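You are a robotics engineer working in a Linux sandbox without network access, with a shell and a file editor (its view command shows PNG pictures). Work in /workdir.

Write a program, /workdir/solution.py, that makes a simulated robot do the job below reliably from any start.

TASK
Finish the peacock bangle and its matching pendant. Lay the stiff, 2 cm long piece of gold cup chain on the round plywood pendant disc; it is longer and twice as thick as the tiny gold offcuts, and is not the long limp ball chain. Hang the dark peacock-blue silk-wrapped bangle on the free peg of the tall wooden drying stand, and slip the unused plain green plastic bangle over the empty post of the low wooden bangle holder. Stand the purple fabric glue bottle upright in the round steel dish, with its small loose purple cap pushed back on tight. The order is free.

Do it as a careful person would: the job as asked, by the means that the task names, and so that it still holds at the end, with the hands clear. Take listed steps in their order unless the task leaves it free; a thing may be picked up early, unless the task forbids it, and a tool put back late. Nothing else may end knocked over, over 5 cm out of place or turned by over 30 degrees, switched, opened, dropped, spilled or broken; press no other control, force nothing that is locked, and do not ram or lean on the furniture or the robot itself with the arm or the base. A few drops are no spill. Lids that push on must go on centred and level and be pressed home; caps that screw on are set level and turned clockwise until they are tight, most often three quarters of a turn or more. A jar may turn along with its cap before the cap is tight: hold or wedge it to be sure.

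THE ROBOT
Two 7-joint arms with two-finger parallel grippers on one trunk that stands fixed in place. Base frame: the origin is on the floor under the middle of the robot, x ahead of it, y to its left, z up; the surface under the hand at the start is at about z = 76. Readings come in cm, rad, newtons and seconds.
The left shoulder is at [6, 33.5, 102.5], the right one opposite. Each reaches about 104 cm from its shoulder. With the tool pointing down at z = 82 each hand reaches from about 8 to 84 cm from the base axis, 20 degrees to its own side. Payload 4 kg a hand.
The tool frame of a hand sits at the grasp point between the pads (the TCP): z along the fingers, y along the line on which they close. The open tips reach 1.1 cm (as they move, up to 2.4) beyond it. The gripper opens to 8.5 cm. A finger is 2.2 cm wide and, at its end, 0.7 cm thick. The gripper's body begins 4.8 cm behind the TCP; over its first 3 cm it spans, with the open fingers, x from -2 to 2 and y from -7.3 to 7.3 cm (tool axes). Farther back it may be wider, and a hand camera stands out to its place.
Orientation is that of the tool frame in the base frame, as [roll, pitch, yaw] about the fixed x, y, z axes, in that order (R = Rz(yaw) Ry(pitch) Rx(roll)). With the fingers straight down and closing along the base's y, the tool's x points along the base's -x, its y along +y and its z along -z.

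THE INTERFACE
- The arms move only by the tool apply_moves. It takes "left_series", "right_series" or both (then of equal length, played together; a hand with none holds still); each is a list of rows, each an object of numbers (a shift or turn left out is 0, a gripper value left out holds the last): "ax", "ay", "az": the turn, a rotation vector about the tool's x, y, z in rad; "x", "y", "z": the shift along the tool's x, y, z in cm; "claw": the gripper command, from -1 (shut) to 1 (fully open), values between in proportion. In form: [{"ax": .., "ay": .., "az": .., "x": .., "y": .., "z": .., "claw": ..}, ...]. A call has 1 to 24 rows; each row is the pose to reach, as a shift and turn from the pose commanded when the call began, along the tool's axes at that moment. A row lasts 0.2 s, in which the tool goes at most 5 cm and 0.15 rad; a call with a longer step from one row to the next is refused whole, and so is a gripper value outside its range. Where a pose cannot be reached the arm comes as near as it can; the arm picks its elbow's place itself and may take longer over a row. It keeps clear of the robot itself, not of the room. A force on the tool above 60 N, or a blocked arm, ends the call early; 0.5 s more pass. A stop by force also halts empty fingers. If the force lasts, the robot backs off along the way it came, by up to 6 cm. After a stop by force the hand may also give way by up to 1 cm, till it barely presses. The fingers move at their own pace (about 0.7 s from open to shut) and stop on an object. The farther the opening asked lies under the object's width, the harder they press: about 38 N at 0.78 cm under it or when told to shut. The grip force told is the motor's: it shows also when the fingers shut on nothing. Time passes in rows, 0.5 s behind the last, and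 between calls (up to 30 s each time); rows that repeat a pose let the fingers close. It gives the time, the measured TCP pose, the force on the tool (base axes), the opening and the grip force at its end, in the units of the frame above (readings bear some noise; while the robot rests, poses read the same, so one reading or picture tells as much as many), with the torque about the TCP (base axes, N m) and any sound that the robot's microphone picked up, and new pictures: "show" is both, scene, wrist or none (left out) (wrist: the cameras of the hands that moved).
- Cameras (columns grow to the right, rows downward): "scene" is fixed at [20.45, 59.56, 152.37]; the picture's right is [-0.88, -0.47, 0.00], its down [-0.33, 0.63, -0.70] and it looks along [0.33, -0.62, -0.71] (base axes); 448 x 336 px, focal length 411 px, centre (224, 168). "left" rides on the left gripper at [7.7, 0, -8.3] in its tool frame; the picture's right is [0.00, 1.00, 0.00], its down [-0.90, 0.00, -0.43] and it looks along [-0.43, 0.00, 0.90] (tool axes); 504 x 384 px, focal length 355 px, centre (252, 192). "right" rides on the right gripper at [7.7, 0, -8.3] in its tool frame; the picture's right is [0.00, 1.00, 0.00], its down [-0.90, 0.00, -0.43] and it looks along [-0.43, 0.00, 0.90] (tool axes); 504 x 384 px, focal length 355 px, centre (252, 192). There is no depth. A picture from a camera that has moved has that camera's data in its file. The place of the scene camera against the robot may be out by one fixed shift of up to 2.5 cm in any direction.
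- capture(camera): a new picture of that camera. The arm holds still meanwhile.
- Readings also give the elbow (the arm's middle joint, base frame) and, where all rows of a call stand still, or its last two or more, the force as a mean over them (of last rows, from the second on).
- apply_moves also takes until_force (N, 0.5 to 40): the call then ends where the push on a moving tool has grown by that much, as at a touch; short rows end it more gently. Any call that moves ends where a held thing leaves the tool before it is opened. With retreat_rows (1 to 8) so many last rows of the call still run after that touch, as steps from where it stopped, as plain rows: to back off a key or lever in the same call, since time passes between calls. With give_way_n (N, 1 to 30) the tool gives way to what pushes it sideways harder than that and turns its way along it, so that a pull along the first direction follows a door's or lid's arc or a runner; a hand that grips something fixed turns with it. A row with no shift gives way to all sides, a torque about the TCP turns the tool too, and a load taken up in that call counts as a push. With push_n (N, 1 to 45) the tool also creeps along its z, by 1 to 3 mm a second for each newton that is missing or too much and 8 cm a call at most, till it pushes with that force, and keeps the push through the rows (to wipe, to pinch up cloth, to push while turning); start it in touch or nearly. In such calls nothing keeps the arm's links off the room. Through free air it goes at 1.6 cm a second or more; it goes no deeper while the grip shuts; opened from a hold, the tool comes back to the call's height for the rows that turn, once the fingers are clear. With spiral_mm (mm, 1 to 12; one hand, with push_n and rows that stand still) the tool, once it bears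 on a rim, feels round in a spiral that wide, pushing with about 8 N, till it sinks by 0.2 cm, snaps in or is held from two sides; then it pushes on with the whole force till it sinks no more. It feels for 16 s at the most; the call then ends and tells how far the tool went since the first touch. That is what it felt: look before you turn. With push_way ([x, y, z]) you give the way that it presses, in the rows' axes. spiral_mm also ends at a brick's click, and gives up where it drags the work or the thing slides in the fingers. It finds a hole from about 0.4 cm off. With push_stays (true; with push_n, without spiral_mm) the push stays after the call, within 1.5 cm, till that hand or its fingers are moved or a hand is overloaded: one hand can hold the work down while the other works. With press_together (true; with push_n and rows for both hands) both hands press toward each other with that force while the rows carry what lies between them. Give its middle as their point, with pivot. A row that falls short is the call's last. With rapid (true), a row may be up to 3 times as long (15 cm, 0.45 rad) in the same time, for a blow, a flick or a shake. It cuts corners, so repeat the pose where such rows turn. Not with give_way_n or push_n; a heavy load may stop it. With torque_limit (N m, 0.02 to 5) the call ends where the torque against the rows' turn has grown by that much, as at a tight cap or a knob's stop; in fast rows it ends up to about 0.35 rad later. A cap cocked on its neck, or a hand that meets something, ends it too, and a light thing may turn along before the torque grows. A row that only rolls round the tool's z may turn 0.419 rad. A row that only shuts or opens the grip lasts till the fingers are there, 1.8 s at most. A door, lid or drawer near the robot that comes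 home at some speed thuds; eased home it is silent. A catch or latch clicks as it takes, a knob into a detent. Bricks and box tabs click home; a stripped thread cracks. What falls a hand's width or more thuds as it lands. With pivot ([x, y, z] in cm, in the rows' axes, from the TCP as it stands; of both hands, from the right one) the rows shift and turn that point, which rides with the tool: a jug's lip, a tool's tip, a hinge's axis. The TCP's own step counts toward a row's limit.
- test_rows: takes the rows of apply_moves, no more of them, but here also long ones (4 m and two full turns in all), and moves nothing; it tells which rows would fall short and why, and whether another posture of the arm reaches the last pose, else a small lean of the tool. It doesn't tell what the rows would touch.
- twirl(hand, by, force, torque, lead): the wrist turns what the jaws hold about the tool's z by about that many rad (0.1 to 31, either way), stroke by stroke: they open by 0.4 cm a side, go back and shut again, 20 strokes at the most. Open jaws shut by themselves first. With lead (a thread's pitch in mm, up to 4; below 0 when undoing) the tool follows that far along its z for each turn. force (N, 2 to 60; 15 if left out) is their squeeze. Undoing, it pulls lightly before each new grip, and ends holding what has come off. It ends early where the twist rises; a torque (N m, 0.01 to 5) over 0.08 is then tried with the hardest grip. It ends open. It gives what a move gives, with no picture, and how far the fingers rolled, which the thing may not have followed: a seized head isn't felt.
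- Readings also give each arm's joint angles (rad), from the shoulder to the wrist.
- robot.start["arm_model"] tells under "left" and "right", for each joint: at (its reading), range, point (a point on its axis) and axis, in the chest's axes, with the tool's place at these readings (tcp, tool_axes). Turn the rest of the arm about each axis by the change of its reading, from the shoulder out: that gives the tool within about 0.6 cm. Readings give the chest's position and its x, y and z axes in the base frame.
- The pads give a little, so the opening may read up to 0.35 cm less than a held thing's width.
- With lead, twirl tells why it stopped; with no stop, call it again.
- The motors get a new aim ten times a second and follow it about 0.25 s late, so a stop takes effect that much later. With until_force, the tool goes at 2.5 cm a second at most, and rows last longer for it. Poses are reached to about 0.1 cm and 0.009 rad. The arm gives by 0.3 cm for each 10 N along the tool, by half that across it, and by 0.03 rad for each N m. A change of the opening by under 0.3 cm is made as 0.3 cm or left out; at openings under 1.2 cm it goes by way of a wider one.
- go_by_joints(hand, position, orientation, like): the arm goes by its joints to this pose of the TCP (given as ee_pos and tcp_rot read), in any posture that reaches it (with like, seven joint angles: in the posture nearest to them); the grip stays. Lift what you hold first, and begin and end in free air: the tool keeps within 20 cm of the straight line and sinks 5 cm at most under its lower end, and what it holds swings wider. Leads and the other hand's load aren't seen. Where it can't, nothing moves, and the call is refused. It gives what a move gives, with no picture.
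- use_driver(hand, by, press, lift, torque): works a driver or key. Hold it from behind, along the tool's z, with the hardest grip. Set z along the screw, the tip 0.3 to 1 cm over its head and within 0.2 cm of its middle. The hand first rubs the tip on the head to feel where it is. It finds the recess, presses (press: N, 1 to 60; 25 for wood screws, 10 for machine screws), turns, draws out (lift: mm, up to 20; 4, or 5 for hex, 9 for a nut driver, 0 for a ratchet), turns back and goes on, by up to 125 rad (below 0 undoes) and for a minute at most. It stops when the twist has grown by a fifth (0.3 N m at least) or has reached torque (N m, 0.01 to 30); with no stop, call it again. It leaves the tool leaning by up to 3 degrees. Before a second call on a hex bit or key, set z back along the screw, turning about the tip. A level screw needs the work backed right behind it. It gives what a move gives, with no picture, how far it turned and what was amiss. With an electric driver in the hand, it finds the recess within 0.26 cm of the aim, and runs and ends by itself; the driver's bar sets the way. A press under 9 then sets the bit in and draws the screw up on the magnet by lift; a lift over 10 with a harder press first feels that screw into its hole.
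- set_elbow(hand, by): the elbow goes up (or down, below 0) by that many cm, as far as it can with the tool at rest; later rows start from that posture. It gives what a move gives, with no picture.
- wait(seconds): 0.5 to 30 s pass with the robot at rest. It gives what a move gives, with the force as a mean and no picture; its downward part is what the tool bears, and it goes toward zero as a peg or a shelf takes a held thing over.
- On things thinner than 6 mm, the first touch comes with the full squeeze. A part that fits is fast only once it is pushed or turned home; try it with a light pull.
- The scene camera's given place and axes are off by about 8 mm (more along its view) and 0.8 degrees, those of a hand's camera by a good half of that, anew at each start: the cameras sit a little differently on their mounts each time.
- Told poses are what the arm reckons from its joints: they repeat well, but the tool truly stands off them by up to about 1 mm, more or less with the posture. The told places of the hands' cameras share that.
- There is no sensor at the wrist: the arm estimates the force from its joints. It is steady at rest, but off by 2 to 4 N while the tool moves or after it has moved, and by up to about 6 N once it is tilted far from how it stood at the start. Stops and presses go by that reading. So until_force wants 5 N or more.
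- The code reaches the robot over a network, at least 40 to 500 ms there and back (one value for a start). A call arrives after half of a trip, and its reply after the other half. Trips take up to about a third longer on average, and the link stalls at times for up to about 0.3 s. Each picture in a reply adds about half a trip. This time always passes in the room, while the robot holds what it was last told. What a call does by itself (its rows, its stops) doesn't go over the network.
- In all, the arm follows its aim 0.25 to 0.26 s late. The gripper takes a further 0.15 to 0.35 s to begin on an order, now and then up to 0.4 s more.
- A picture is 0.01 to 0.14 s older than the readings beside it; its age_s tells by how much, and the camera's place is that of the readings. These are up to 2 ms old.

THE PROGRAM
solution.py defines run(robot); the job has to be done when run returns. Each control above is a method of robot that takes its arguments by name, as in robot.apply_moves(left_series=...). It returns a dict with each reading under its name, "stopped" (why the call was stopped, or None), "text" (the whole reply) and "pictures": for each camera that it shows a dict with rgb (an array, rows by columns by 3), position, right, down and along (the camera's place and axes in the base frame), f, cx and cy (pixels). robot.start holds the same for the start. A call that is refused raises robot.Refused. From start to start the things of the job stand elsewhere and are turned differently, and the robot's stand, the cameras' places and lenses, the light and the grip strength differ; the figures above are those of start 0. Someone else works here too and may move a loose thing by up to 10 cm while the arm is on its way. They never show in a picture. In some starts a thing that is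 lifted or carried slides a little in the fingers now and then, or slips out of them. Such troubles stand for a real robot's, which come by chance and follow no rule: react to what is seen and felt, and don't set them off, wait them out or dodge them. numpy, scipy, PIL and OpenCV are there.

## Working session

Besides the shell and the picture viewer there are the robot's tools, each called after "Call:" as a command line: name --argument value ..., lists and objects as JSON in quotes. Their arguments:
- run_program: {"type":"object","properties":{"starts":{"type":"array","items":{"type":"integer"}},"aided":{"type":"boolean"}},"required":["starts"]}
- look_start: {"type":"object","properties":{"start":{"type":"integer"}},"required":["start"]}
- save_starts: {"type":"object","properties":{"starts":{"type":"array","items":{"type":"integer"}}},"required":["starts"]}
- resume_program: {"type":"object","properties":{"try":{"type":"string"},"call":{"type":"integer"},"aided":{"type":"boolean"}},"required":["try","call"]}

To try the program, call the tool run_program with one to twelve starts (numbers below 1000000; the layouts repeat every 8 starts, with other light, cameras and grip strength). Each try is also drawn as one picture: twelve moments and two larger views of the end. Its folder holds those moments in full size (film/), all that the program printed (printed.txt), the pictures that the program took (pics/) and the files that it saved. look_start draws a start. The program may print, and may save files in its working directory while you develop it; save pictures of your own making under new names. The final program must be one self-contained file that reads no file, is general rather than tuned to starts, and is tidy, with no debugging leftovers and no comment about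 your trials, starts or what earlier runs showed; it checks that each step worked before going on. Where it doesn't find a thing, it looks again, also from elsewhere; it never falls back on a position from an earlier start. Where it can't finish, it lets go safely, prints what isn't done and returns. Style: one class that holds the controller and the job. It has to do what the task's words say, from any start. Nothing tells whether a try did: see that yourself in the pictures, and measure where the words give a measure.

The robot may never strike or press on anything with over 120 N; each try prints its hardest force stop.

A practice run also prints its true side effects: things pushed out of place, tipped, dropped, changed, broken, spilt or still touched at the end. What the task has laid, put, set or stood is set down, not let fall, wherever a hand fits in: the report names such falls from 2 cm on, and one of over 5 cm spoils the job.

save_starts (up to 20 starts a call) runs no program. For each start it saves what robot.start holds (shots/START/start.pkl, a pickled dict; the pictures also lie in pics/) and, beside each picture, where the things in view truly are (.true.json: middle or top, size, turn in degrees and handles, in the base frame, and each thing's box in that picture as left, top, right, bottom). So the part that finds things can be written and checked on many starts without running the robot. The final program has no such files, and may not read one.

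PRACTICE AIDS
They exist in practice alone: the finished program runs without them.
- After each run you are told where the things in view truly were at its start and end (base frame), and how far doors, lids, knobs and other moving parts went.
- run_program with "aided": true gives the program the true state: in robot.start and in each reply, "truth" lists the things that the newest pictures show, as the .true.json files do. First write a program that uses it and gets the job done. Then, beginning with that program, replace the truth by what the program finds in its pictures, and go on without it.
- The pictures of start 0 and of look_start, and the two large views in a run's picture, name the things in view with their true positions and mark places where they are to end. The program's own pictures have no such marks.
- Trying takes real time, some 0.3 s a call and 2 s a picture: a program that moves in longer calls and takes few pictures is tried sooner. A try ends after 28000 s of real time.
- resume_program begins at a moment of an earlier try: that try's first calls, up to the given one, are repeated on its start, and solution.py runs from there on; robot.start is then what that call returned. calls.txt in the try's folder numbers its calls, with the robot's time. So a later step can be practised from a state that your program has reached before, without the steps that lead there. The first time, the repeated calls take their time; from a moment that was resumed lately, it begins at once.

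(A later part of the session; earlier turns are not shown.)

View /workdir/view/a.png

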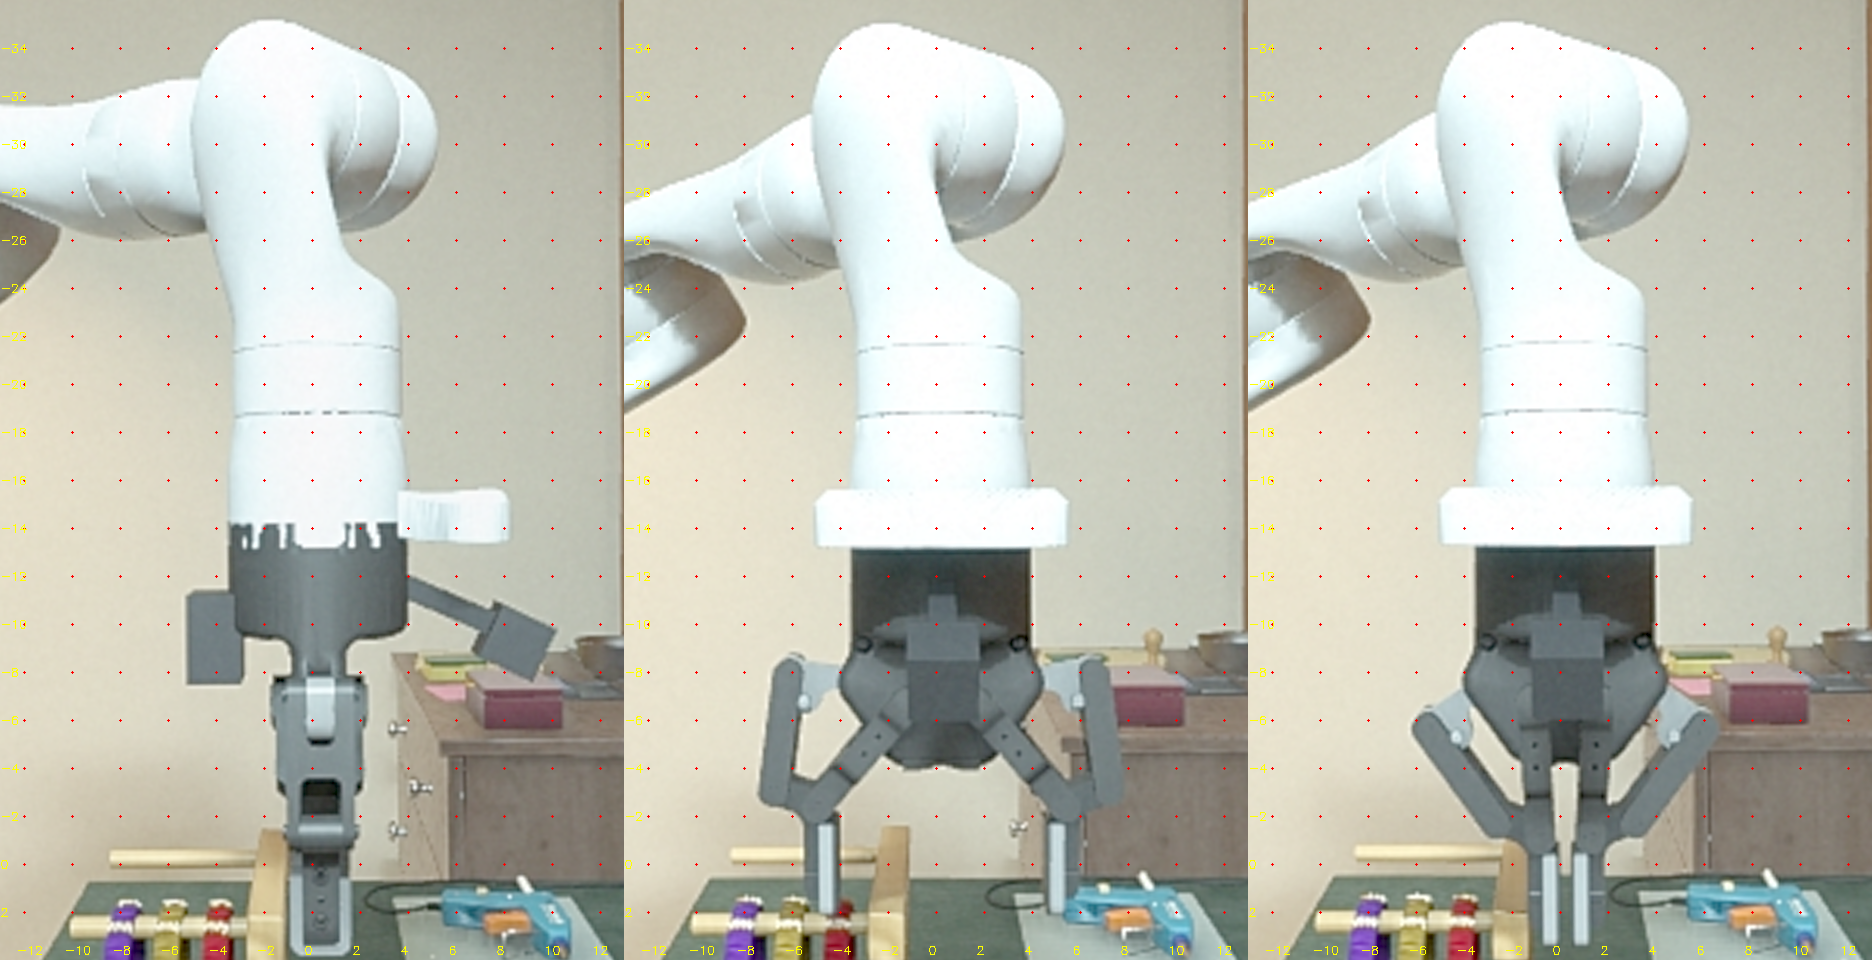

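```bash
cd /workdir
cat > exp/calib2.py <<'E'
import pickle, sys, time, numpy as np, cv2
from scipy.spatial.transform import Rotation as Rot
from scipy.optimize import least_squares
np.set_printoptions(precision=3,suppress=True,linewidth=150)
sift=cv2.SIFT_create(1500,contrastThreshold=0.01)
def load(paths,mode='cam'):
    V=[]
    for n,path in enumerate(paths):
        L=pickle.load(open(path,'rb')); log=L['log']
        if n==0: log=[dict(L['start'],cam=h,pic=L['start']['pictures'][h],tag='') for h in ('left','right')]+log
        for d in log:
            cam=d['cam']
            if cam=='scene' or d['tag']: continue
            p=d['pic']; Rc=np.column_stack([p['right'],p['down'],p['along']]); c=np.array(p['position'])
            Rt=Rot.from_euler('xyz',d[cam+'_tcp_rot']).as_matrix(); pt=np.array(d[cam+'_ee_pos'])
            if mode=='tcp': Rc=Rt@Rot.from_rotvec([-0.3495,-0.349,1.540]).as_matrix(); c=pt+Rt@[7.68,0,-8.27]
            V.append(dict(R=Rc,c=c,f=p['f'],rgb=p['rgb'],h=int(cam=='right'),Rt=Rt,pt=pt,w=d[cam+'_opening'],src=path))
    return V
def pose(v,x):
    m=x[6*v['h']:6*v['h']+6]; return v['R']@Rot.from_rotvec(m[3:]).as_matrix(), v['c']+v['R']@m[:3]
def back(v,uv,x,z=None):
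    R,c=pose(v,x); d=np.c_[(uv-[251.5,191.5])/v['f'],np.ones(len(uv))]@R.T
    return (c+d*(((76+x[12] if z is None else z)-c[2])/d[:,2:]))[:,:2]
def calib(V,zs=0.3,verbose=False):
    for v in V:
        hsv=cv2.cvtColor(cv2.blur(v['rgb'],(5,5)),cv2.COLOR_RGB2HSV)
        m=cv2.inRange(hsv,(50,30,25),(100,170,255)); m=cv2.erode(m,np.ones((7,7))); m[240:,:135]=0; m[240:,-135:]=0
        if v['w']<8: m[215:]=0
        k,v['de']=sift.detectAndCompute(cv2.cvtColor(v['rgb'],cv2.COLOR_RGB2GRAY),m); v['k']=np.array([a.pt for a in k])-0.25
    M=[]; x0=np.zeros(13)
    for i in range(len(V)):
        for j in range(i):
            if min(len(V[i]['k']),len(V[j]['k']))<10: continue
            mm=[a for a,b in cv2.BFMatcher().knnMatch(V[i]['de'],V[j]['de'],k=2) if a.distance<0.8*b.distance]
            if len(mm)<8: continue
            a=V[i]['k'][[m.queryIdx for m in mm]]; b=V[j]['k'][[m.trainIdx for m in mm]]
            A=back(V[i],a,x0); Bb=back(V[j],b,x0); ok=np.linalg.norm(A-Bb,axis=1)<3
            if ok.sum()<8: continue
            H,inl=cv2.estimateAffine2D(A[ok],Bb[ok],ransacReprojThreshold=0.2); inl=np.flatnonzero(inl.ravel())
            if len(inl)>=10:
                inl=np.random.default_rng(0).permutation(inl)[:40]; M.append((i,j,a[ok][inl],b[ok][inl]))
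    def res(x):
        return np.concatenate([(back(V[i],a,x)-back(V[j],b,x)).ravel() for i,j,a,b in M]+[x*0.3/np.array([.5,.5,.5,.01,.01,.01]*2+[zs])])
    r=least_squares(res,x0,loss='soft_l1',f_scale=0.1)
    pair=np.array([np.median(back(V[i],a,r.x)-back(V[j],b,r.x),axis=0) for i,j,a,b in M])
    print(len(M),'pairs',r.x,'rms %.3f pair rms %.3f'%(np.sqrt(np.mean(r.fun**2)),np.sqrt(np.mean(pair**2))))
    return r.x
if __name__=='__main__':
    for s in (8,3,5,4,14,15):
        for mode in ('cam','tcp'):
            t=time.time(); V=load([f'runs/009_start{s}/log.pkl'],mode); print(s,mode,end=' '); x=calib(V)
E
time python3 exp/calib2.py
```

```text
8 cam 34 pairs [ 0.212 -0.421  0.401 -0.007 -0.005  0.005 -0.651  0.368 -0.655  0.01   0.003  0.008  0.082] rms 0.077 pair rms 0.065
8 tcp 34 pairs [ 0.13  -0.335  0.304 -0.004 -0.004  0.008 -0.614  0.222 -0.634  0.007  0.002  0.007  0.135] rms 0.100 pair rms 0.086
3 cam 31 pairs [-0.009 -0.404 -1.125 -0.006  0.004  0.007 -0.341  0.222  0.621 -0.006 -0.008  0.006  0.118] rms 0.061 pair rms 0.041
3 tcp 31 pairs [ 0.05  -0.098 -1.194  0.002  0.002  0.01  -0.294  0.396  0.593 -0.002 -0.009  0.008  0.028] rms 0.080 pair rms 0.069
5 cam 39 pairs [ 0.027 -0.353  0.108  0.008 -0.006  0.006 -0.257  0.162  0.005  0.003  0.    -0.006 -0.097] rms 0.057 pair rms 0.044
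5 tcp 39 pairs [-0.076 -0.107  0.054  0.012 -0.005  0.007 -0.397  0.366  0.081  0.007  0.003 -0.004  0.066] rms 0.096 pair rms 0.092
4 cam 30 pairs [-0.049  0.247 -0.106  0.002 -0.001  0.003  0.257 -0.216  0.035  0.001  0.002 -0.003  0.093] rms 0.064 pair rms 0.050
4 tcp 30 pairs [-0.032  0.193 -0.055  0.002 -0.002  0.008  0.211 -0.07   0.072  0.005  0.002  0.002  0.044] rms 0.057 pair rms 0.037
14 cam 23 pairs [ 0.249  0.234  0.234  0.005 -0.004 -0.003  0.032 -0.54   0.235 -0.002 -0.006 -0.001  0.053] rms 0.053 pair rms 0.034
14 tcp 23 pairs [ 0.4    0.473  0.23   0.01  -0.009  0.002 -0.014 -0.565  0.184 -0.002 -0.007 -0.001  0.014] rms 0.071 pair rms 0.057
15 cam 28 pairs [-0.337 -0.089  0.424  0.007  0.005  0.007  0.121 -0.225  0.06   0.001  0.002  0.005 -0.043] rms 0.042 pair rms 0.024
15 tcp 28 pairs [-0.2    0.025  0.376  0.01   0.002  0.009  0.065 -0.003  0.085  0.006  0.003  0.004 -0.027] rms 0.073 pair rms 0.063
real	0m21.193s
user	0m36.015s
sys	0m1.478s
```

```bash
cd /workdir; cat > exp/over.py <<'E'
import sys; sys.path.insert(0,'exp')
from calib2 import *
import os
if not os.path.exists('exp/s8.pkl'):
    V=load(['runs/009_start8/log.pkl','runs/003_start8/log.pkl','runs/005_start8/log.pkl','runs/006_start8/log.pkl','runs/007_start8/log.pkl'])
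    x=calib([v for v in V if v['c'][2]>96 and v['w']>8 and v['R'][2,2]<-0.7],0.02)
    pickle.dump(([{k:a for k,a in v.items() if k not in('de','k')} for v in V],x),open('exp/s8.pkl','wb'))
V,x=pickle.load(open('exp/s8.pkl','rb'))
def ortho(v,o,ex,ey,w,h,S=40):
    U,W=np.meshgrid(np.arange(0,w*S)/S,np.arange(0,h*S)/S); P=np.array(o)+U[...,None]*np.array(ex)+W[...,None]*np.array(ey)
    R,c=pose(v,x); q=(P-c)@R; m=(q[...,:2]/q[...,2:]*v['f']+[251.5,191.5]).astype(np.float32)
    im=cv2.remap(v['rgb'][:,:,::-1],m[...,0],m[...,1],cv2.INTER_CUBIC)
    for u in range(w):
        cv2.putText(im,str(u),(u*S-4,10),0,0.35,(0,255,255),1)
        for z in range(h): cv2.circle(im,(u*S,z*S),1,(0,0,255),-1)
    for z in range(h): cv2.putText(im,str(z),(0,z*S+4),0,0.35,(0,255,255),1)
    return im
if __name__=='__main__':
    for i,v in enumerate(V): print(i,v['src'][5:8],v['h'],v['c'].round(0),v['R'][:,2].round(1),v['w'],end=' | ')
E
python3 exp/over.py
```

```text
203 pairs [ 0.405 -0.392  0.506 -0.005 -0.009  0.003 -0.531  0.302 -0.557  0.008  0.     0.008  0.019] rms 0.063 pair rms 0.058
0 009 0 [ 38.   9. 111.] [ 0.4  0.  -0.9] 8.53 | 1 009 1 [ 34. -18. 120.] [ 0.4 -0.  -0.9] 8.53 | 2 009 0 [ 52.  32. 124.] [-0.1 -0.  -1. ] 8.53 | 3 009 0 [ 50.  10. 122.] [-0.1  0.1 -1. ] 8.53 | 4 009 0 [ 66.   2. 120.] [ 0.1 -0.  -1. ] 8.53 | 5 009 0 [ 84.   6. 118.] [ 0.2 -0.1 -1. ] 8.53 | 6 009 0 [ 78.  28. 122.] [ 0.  0. -1.] 8.53 | 7 009 0 [ 66.  20. 114.] [ 0.   0.1 -1. ] 8.53 | 8 009 0 [ 48.  30. 116.] [ 0.3 -0.  -0.9] 8.53 | 9 009 1 [ 52. -32. 124.] [-0.1  0.  -1. ] 8.53 | 10 009 1 [ 50. -10. 122.] [-0.  -0.1 -1. ] 8.53 | 11 009 1 [ 66.  -2. 120.] [ 0.1  0.  -1. ] 8.53 | 12 009 1 [ 84.  -6. 118.] [ 0.2  0.1 -1. ] 8.53 | 13 009 1 [ 78. -28. 122.] [ 0. -0. -1.] 8.53 | 14 009 1 [ 66. -20. 114.]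 [ 0.  -0.1 -1. ] 8.53 | 15 009 1 [ 48. -30. 116.] [ 0.3  0.  -0.9] 8.53 | 16 003 0 [ 47.  12. 116.] [ 0.4  0.  -0.9] 8.53 | 17 003 0 [ 58.  11. 119.] [-0.  0. -1.] 8.53 | 18 003 0 [ 66.  11. 111.] [-0.  0. -1.] 8.53 | 19 003 0 [78.  8. 99.] [-0.  0. -1.] 8.53 | 20 003 0 [78.  8. 99.] [-0.  0. -1.] 6.43 | 21 003 0 [78.  8. 99.] [-0.  0. -1.] 4.25 | 22 003 0 [78.  8. 99.] [-0.  0. -1.] 2.11 | 23 003 0 [78.  8. 99.] [-0.  0. -1.] 0.88 | 24 003 0 [78.  8. 99.] [-0.  0. -1.] 0.0 | 25 003 1 [ 34. -18. 120.] [ 0.4 -0.  -0.9] 8.53 | 26 003 1 [ 63.  -9. 119.] [-0. -0. -1.] 8.53 | 27 003 1 [ 71.  -5. 101.] [-0. -0. -1.] 8.53 | 28 003 1 [53. -4. 97.] [ 0.3  0.2 -0.9] 8.53 | 29 003 1 [ 89. -20. 106.] [ 0.3  0.1 -0.9] 8.53 | 30 003 1 [ 56. -32. 116.] [-0.  0. -1.] 8.53 | 31 003 1 [ 52. -29. 116.] [ 0. -0. -1.] 8.53 | 32 005 1 [ 78. -15. 108.] [ 0.7  0.1 -0.7] 3.81 | 33 005 1 [ 85. -21. 108.] [ 0.7  0.1 -0.7] 3.81 | 34 005 1 [ 85. -21.  94.] [ 0.7  0.1 -0.7] 3.81 | 35 005 1 [ 85. -21.  94.] [ 0.7  0.1 -0.7] 7.0 | 36 005 1 [ 78. -23.  97.] [ 0.7  0.1 -0.7] 7.0 | 37 005 1 [ 82. -22. 116.] [ 0.4  0.1 -0.9] 7.0 | 38 005 1 [49. -6. 95.] [ 0.4  0.3 -0.9] 4.01 | 39 005 1 [49. -6. 90.] [ 0.4  0.3 -0.9] 4.01 | 40 005 1 [49. -6. 90.] [ 0.4  0.3 -0.9] 1.16 | 41 005 1 [ 49.  -6. 110.] [ 0.4  0.3 -0.9] 1.16 | 42 005 1 [ 87. -21. 111.] [ 0.5  0.1 -0.9] 1.16 | 43 005 1 [ 87. -21. 106.] [ 0.5  0.1 -0.9] 1.16 | 44 006 0 [ 81.  -4. 101.] [ 0.4 -0.6 -0.7] 8.53 | 45 006 0 [ 81.  -4. 101.] [ 0.4 -0.6 -0.7] 8.53 | 46 006 0 [ 81.  -4. 101.] [ 0.4 -0.6 -0.7] 8.53 | 47 006 0 [ 81.  -4. 101.] [ 0.4 -0.6 -0.7] 8.53 | 48 006 0 [ 81.  -4. 101.] [ 0.4 -0.6 -0.7] 8.53 | 49 006 0 [ 81.  -4. 101.] [ 0.4 -0.6 -0.7] 8.53 | 50 006 0 [ 81.  -4. 101.] [ 0.4 -0.6 -0.7] 8.53 | 51 006 0 [ 81.  -4. 101.] [ 0.4 -0.6 -0.7] 8.53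 | 52 006 1 [ 88. -21. 102.] [ 0.6  0.1 -0.8] 3.03 | 53 006 0 [ 81.  -4. 101.] [ 0.4 -0.6 -0.7] 8.53 | 54 006 1 [ 82. -22. 105.] [ 0.6  0.1 -0.8] 3.03 | 55 007 1 [ 74. -10.  97.] [ 0.2  0.1 -1. ] 8.47 | 56 007 1 [ 74. -10.  89.] [ 0.2  0.1 -1. ] 6.8 | 57 007 1 [ 74. -10. 109.] [ 0.2  0.1 -1. ] 6.8 | 58 007 1 [ 48.  26. 100.] [ 0.2  0.2 -1. ] 6.8 | 59 007 1 [48. 26. 93.] [ 0.2  0.2 -1. ] 6.8 | 60 007 1 [48. 26. 91.] [ 0.2  0.2 -1. ] 6.8 | 61 007 1 [ 48.  26. 105.] [ 0.2  0.2 -1. ] 8.47 | 62 007 0 [74. 10. 97.] [ 0.3 -0.1 -0.9] 8.53 | 63 007 0 [74. 10. 90.] [ 0.3 -0.1 -0.9] 4.49 | 64 007 0 [ 75.  10. 114.] [ 0.3 -0.1 -0.9] 4.35 | 65 007 0 [ 41. -30. 114.] [ 0.3 -0.4 -0.9] 4.35 | 66 007 0 [ 41. -30. 104.] [ 0.3 -0.4 -0.8] 4.39 | 67 007 0 [ 41. -30. 104.] [ 0.3 -0.4 -0.8] 4.39 | 68 007 0 [ 42. -30. 104.] [ 0.3 -0.4 -0.8] 4.35 | 69 007 0 [ 42. -30. 104.] [ 0.3 -0.4 -0.8] 8.47 | 70 007 0 [ 36. -28. 110.] [ 0.3 -0.4 -0.9] 8.47 | 71 007 0 [ 44. -12.  95.] [-0.3  0.3 -0.9] 1.97 | 72 007 0 [ 44. -12.  87.] [-0.3  0.3 -0.9] 1.97 | 73 007 0 [ 44. -12.  87.] [-0.3  0.3 -0.9] 0.37 | 74 007 0 [ 44. -12.  91.] [-0.3  0.3 -0.9] 0.37 | 75 007 0 [44.  8. 87.] [-0.3  0.3 -0.9] 0.37 | 76 007 0 [44.  8. 95.] [-0.3  0.3 -0.9] 1.5 | 
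```

```bash
cd /workdir; cat > exp/o2.py <<'E'
import sys; sys.path.insert(0,'exp')
from over import *
a=np.radians(4); ex=np.array([np.cos(a),np.sin(a),0]); ey=np.array([np.sin(a),-np.cos(a),0])
A=ortho(V[27],np.array([68.2,-4.7,77.9])+8.3*ex-3*ey,-ex,ey,17,6)   # bottle base at u=1, axis at v=3
B=ortho(V[31],[44,-22,92.2],[1,0,0],[0,-1,0],17,18)                 # stand at peg height: x=44+u, y=-22-v
C=ortho(V[31],[43,-19,77.4],[1,0,0],[0,-1,0],17,24)                 # stand base
E=ortho(V[2],[41,32,77.4],[1,0,0],[0,-1,0],22,12,31)                # holder base
F=ortho(V[8],[41,32,85.1],[1,0,0],[0,-1,0],22,12,31)                # post tops
G=ortho(V[19],[71.1,13.2,77.0],[1,0,0],[0,-1,0],8,8); H=ortho(V[55],[69.6,-6.4,76.8],[1,0,0],[0,-1,0],9,8)
def pad(im,h,w=680): 
    o=np.zeros((h,w,3),np.uint8); o[:min(h,im.shape[0]),:min(w,im.shape[1])]=im[:h,:w]; return o
c1=np.vstack([A,B]); c3=np.vstack([pad(E,320),pad(F,320),np.hstack([G,H])])
cv2.imwrite('view/a.png',np.hstack([pad(c1,960),pad(C,960),pad(c3,960)]))
E
python3 exp/o2.py
```

```text
(no output)
```

View /workdir/view/a.png

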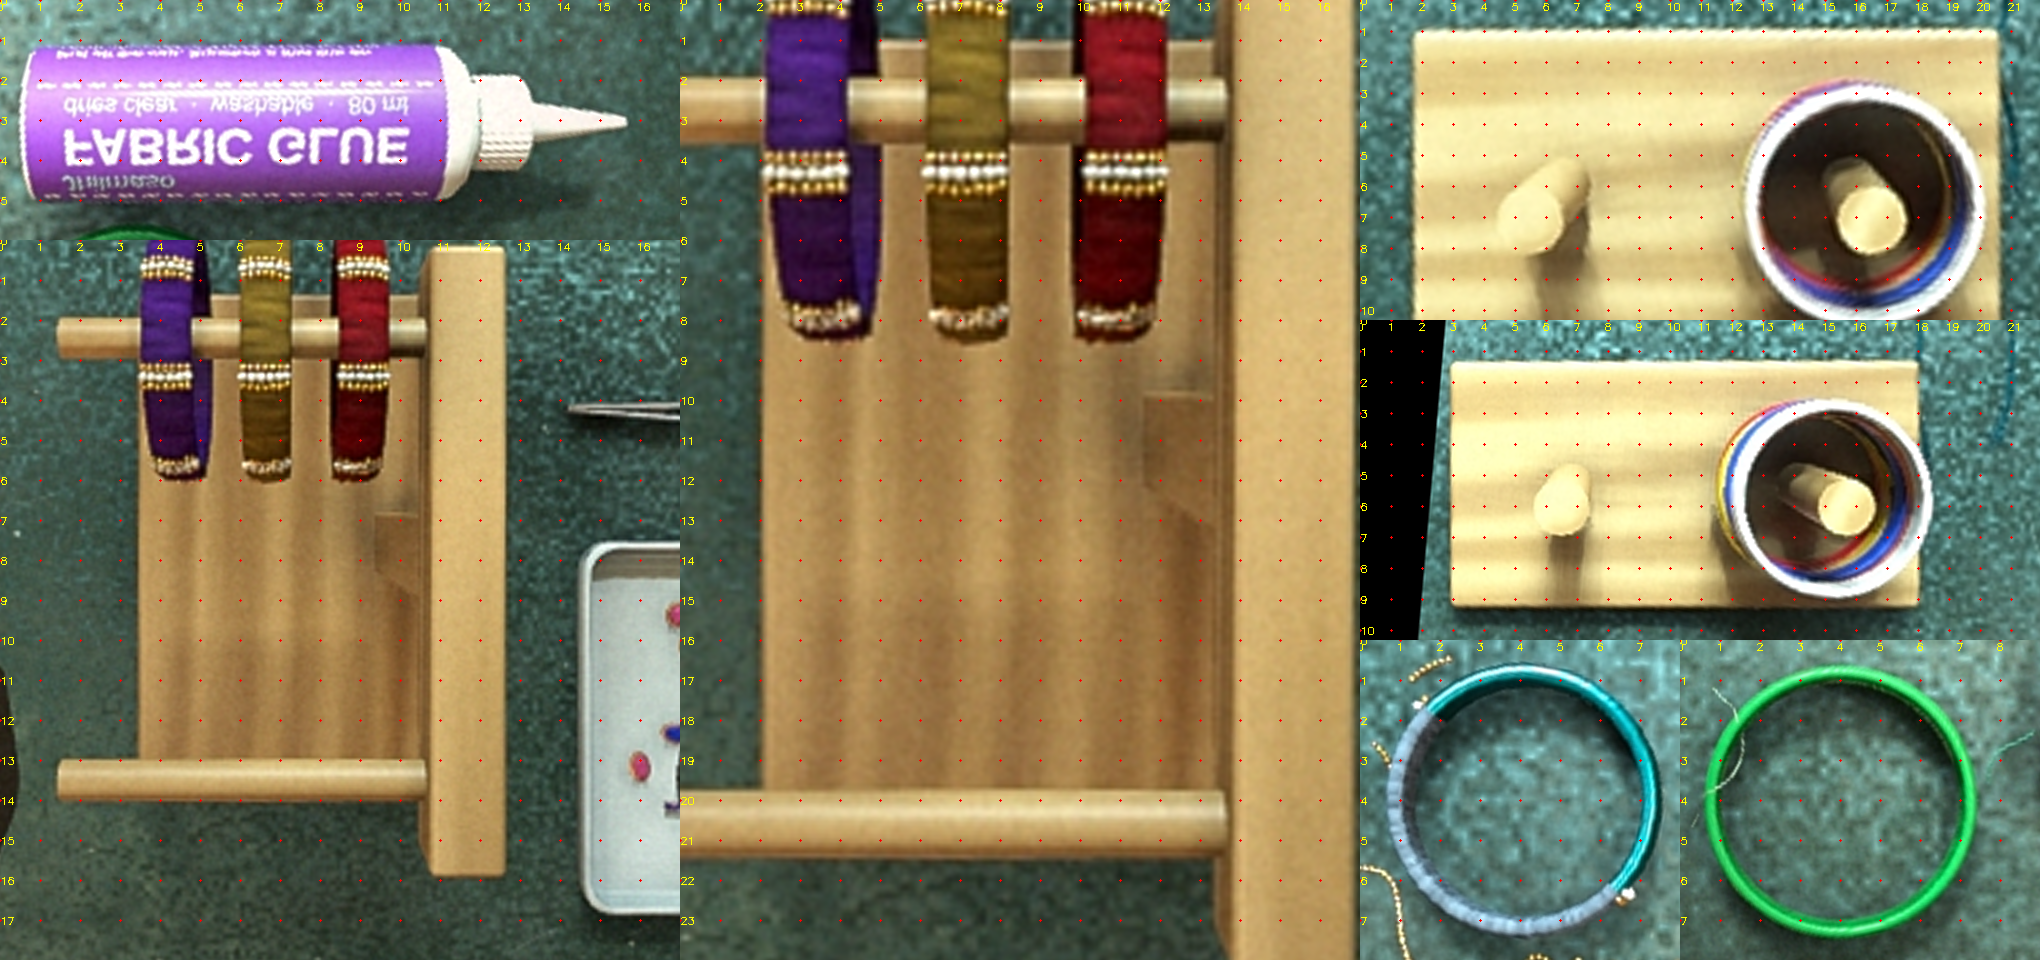

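```bash
cd /workdir
cat > exp/col.py <<'E'
import sys,os; sys.path.insert(0,'exp')
from calib2 import *
TR={8:((0,-5),(38.6,-6.3,-48),(38.7,14.1),(91,-20.3)),3:((0,0),(36.8,11.5,0),(47.7,13.9),(91.4,-18.2)),5:((5,5),(76.3,29.7,6),(50.1,22.2),(93.2,-8.5)),
4:((-5,0),(66.4,5.7,51),(42.3,8.9),(81.4,-12.5)),14:((5,-5),(48.1,-6.2,-139),(53.5,7.3),(92.3,-22.5)),15:((-5,0),(40.8,18.7,-19),(32.8,7.4),(85.5,-13.6))}
def get():
    if not os.path.exists('exp/sv.pkl'):
        D={}
        for s in TR:
            V=load([f'runs/009_start{s}/log.pkl']); x=calib(V); D[s]=([{k:a for k,a in v.items() if k not in('de','k')} for v in V],x)
        pickle.dump(D,open('exp/sv.pkl','wb'))
    return pickle.load(open('exp/sv.pkl','rb'))
if __name__=='__main__':
  D=get(); rng=np.random.default_rng(0)
  cols=dict(table=(0,90,0),green=(0,255,0),teal=(200,200,0),slate=(255,150,100),cap=(255,0,120),label=(255,0,255),white=(255,255,255),disc=(120,255,255),stand=(0,100,200),holder=(0,180,220),chain=(0,0,255),dish=(130,130,130))
  S={k:[] for k in cols}
  for s,(V,x) in D.items():
    (dx,dy),ch,di,dish=TR[s]; o=np.array([dx,dy,0])
    def arc(c,r,z,a0,a1): a=np.radians(rng.uniform(a0,a1,60)); return np.c_[c[0]+r*np.cos(a),c[1]+r*np.sin(a),np.full(60,z)]
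    def box(c,h): return np.array(c)+rng.uniform(-1,1,(60,3))*h
    t=rng.uniform(-.9,.9,60)
    P=dict(table=np.vstack([box([60,-8,76],[3,7,0])+o,box([88,15,76],[6,10,0])+o,box([35,-25,76],[0,5,0])+o+[3,0,0]]),green=arc((73.55,-5.4),3.2,76.6,180,360)+o,teal=arc((75.1,14.2),3.2,76.7,-40,120)+o,slate=arc((75.1,14.2),3.2,76.7,150,300)+o,
       cap=box([52,1,77.5],[.2,.2,1])+o,label=box([71,.5,77.9],[3,1.2,0])+o,white=box([64.2,0,77.9],[1,.6,0])+o,disc=box([*di,76.3],[2,2,0]),stand=box([50,-30,77.4],[3,4,0])+o,holder=box([46,31,77.4],[3,4,0])+o,
       chain=np.c_[ch[0]+t*np.cos(np.radians(ch[2])),ch[1]+t*np.sin(np.radians(ch[2])),np.full(60,76.2)][:0 if s==3 else 60],dish=box([*dish,78.5],[3,3,0]))
    for h in (0,1):
      px=np.concatenate([cv2.blur(v['rgb'],(5,5))[::6,::6].reshape(-1,3) for v in V if v['h']==h]).astype(float)+1
      hsv=cv2.cvtColor(px[None].astype(np.uint8),cv2.COLOR_RGB2HSV)[0]; tb=px[(hsv[:,0]>50)&(hsv[:,0]<100)&(hsv[:,2]>40)&(hsv[:,2]<130)]
      wb=np.median(np.log(tb/tb[:,1:2]),axis=0); print(s,h,'table r/g b/g',np.exp(wb),len(tb))
      for v in V:
        if v['h']!=h: continue
        R,c=pose(v,x); im=cv2.GaussianBlur(v['rgb'],(0,0),0.7)
        for k,p in P.items():
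            q=(p-c)@R; uv=np.round(q[:,:2]/q[:,2:]*v['f']+[251.5,191.5]).astype(int)
            ok=(uv[:,0]>=0)&(uv[:,0]<504)&(uv[:,1]>=0)&(uv[:,1]<384)&((uv[:,1]<230)|(abs(uv[:,0]-252)<100))
            S[k].append(im[uv[ok,1],uv[ok,0]]*np.array([0.66,1,0.92])/np.exp(wb))
  im=np.zeros((900,1700,3),np.uint8)
  for k in ['dish','label','white','stand','holder','disc','table','slate','teal','green','cap','chain']:
    a=np.concatenate(S[k]); l=np.log(a+6); u=l[:,0]-l[:,1]; w=l[:,2]-l[:,1]
    for i in rng.permutation(len(a))[:1500]:
        cv2.circle(im,(int(600+u[i]*300),int(450-w[i]*300)),1,cols[k],-1)
        if abs(w[i])<0.5: cv2.circle(im,(int(1500+u[i]*300),int(880-a[i,1]*3)),1,cols[k],-1)
    cv2.putText(im,k,(10,20+20*list(cols).index(k)),0,0.6,cols[k],1)
  for g in np.arange(-2,1.6,.5):
    cv2.line(im,(int(600+g*300),0),(int(600+g*300),900),(50,50,50)); cv2.putText(im,str(g),(int(600+g*300),890),0,0.4,(255,255,255)); cv2.line(im,(0,int(450-g*300)),(1050,int(450-g*300)),(50,50,50)); cv2.putText(im,str(g),(1000,int(450-g*300)),0,0.4,(255,255,255))
  cv2.imwrite('view/a.png',im)
E
python3 exp/col.py | grep table
```

```text
8 0 table r/g b/g [0.696 1.    0.913] 18134
8 1 table r/g b/g [0.734 1.    0.872] 20654
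3 0 table r/g b/g [0.722 1.    0.89 ] 20307
3 1 table r/g b/g [0.722 1.    0.902] 24717
5 0 table r/g b/g [0.7   1.    0.911] 20886
5 1 table r/g b/g [0.729 1.    0.897] 23821
4 0 table r/g b/g [0.704 1.    0.914] 19672
4 1 table r/g b/g [0.713 1.    0.876] 23153
14 0 table r/g b/g [0.707 1.    0.918] 19832
14 1 table r/g b/g [0.753 1.    0.873] 21579
15 0 table r/g b/g [0.718 1.    0.897] 24016
15 1 table r/g b/g [0.706 1.    0.905] 22772
```

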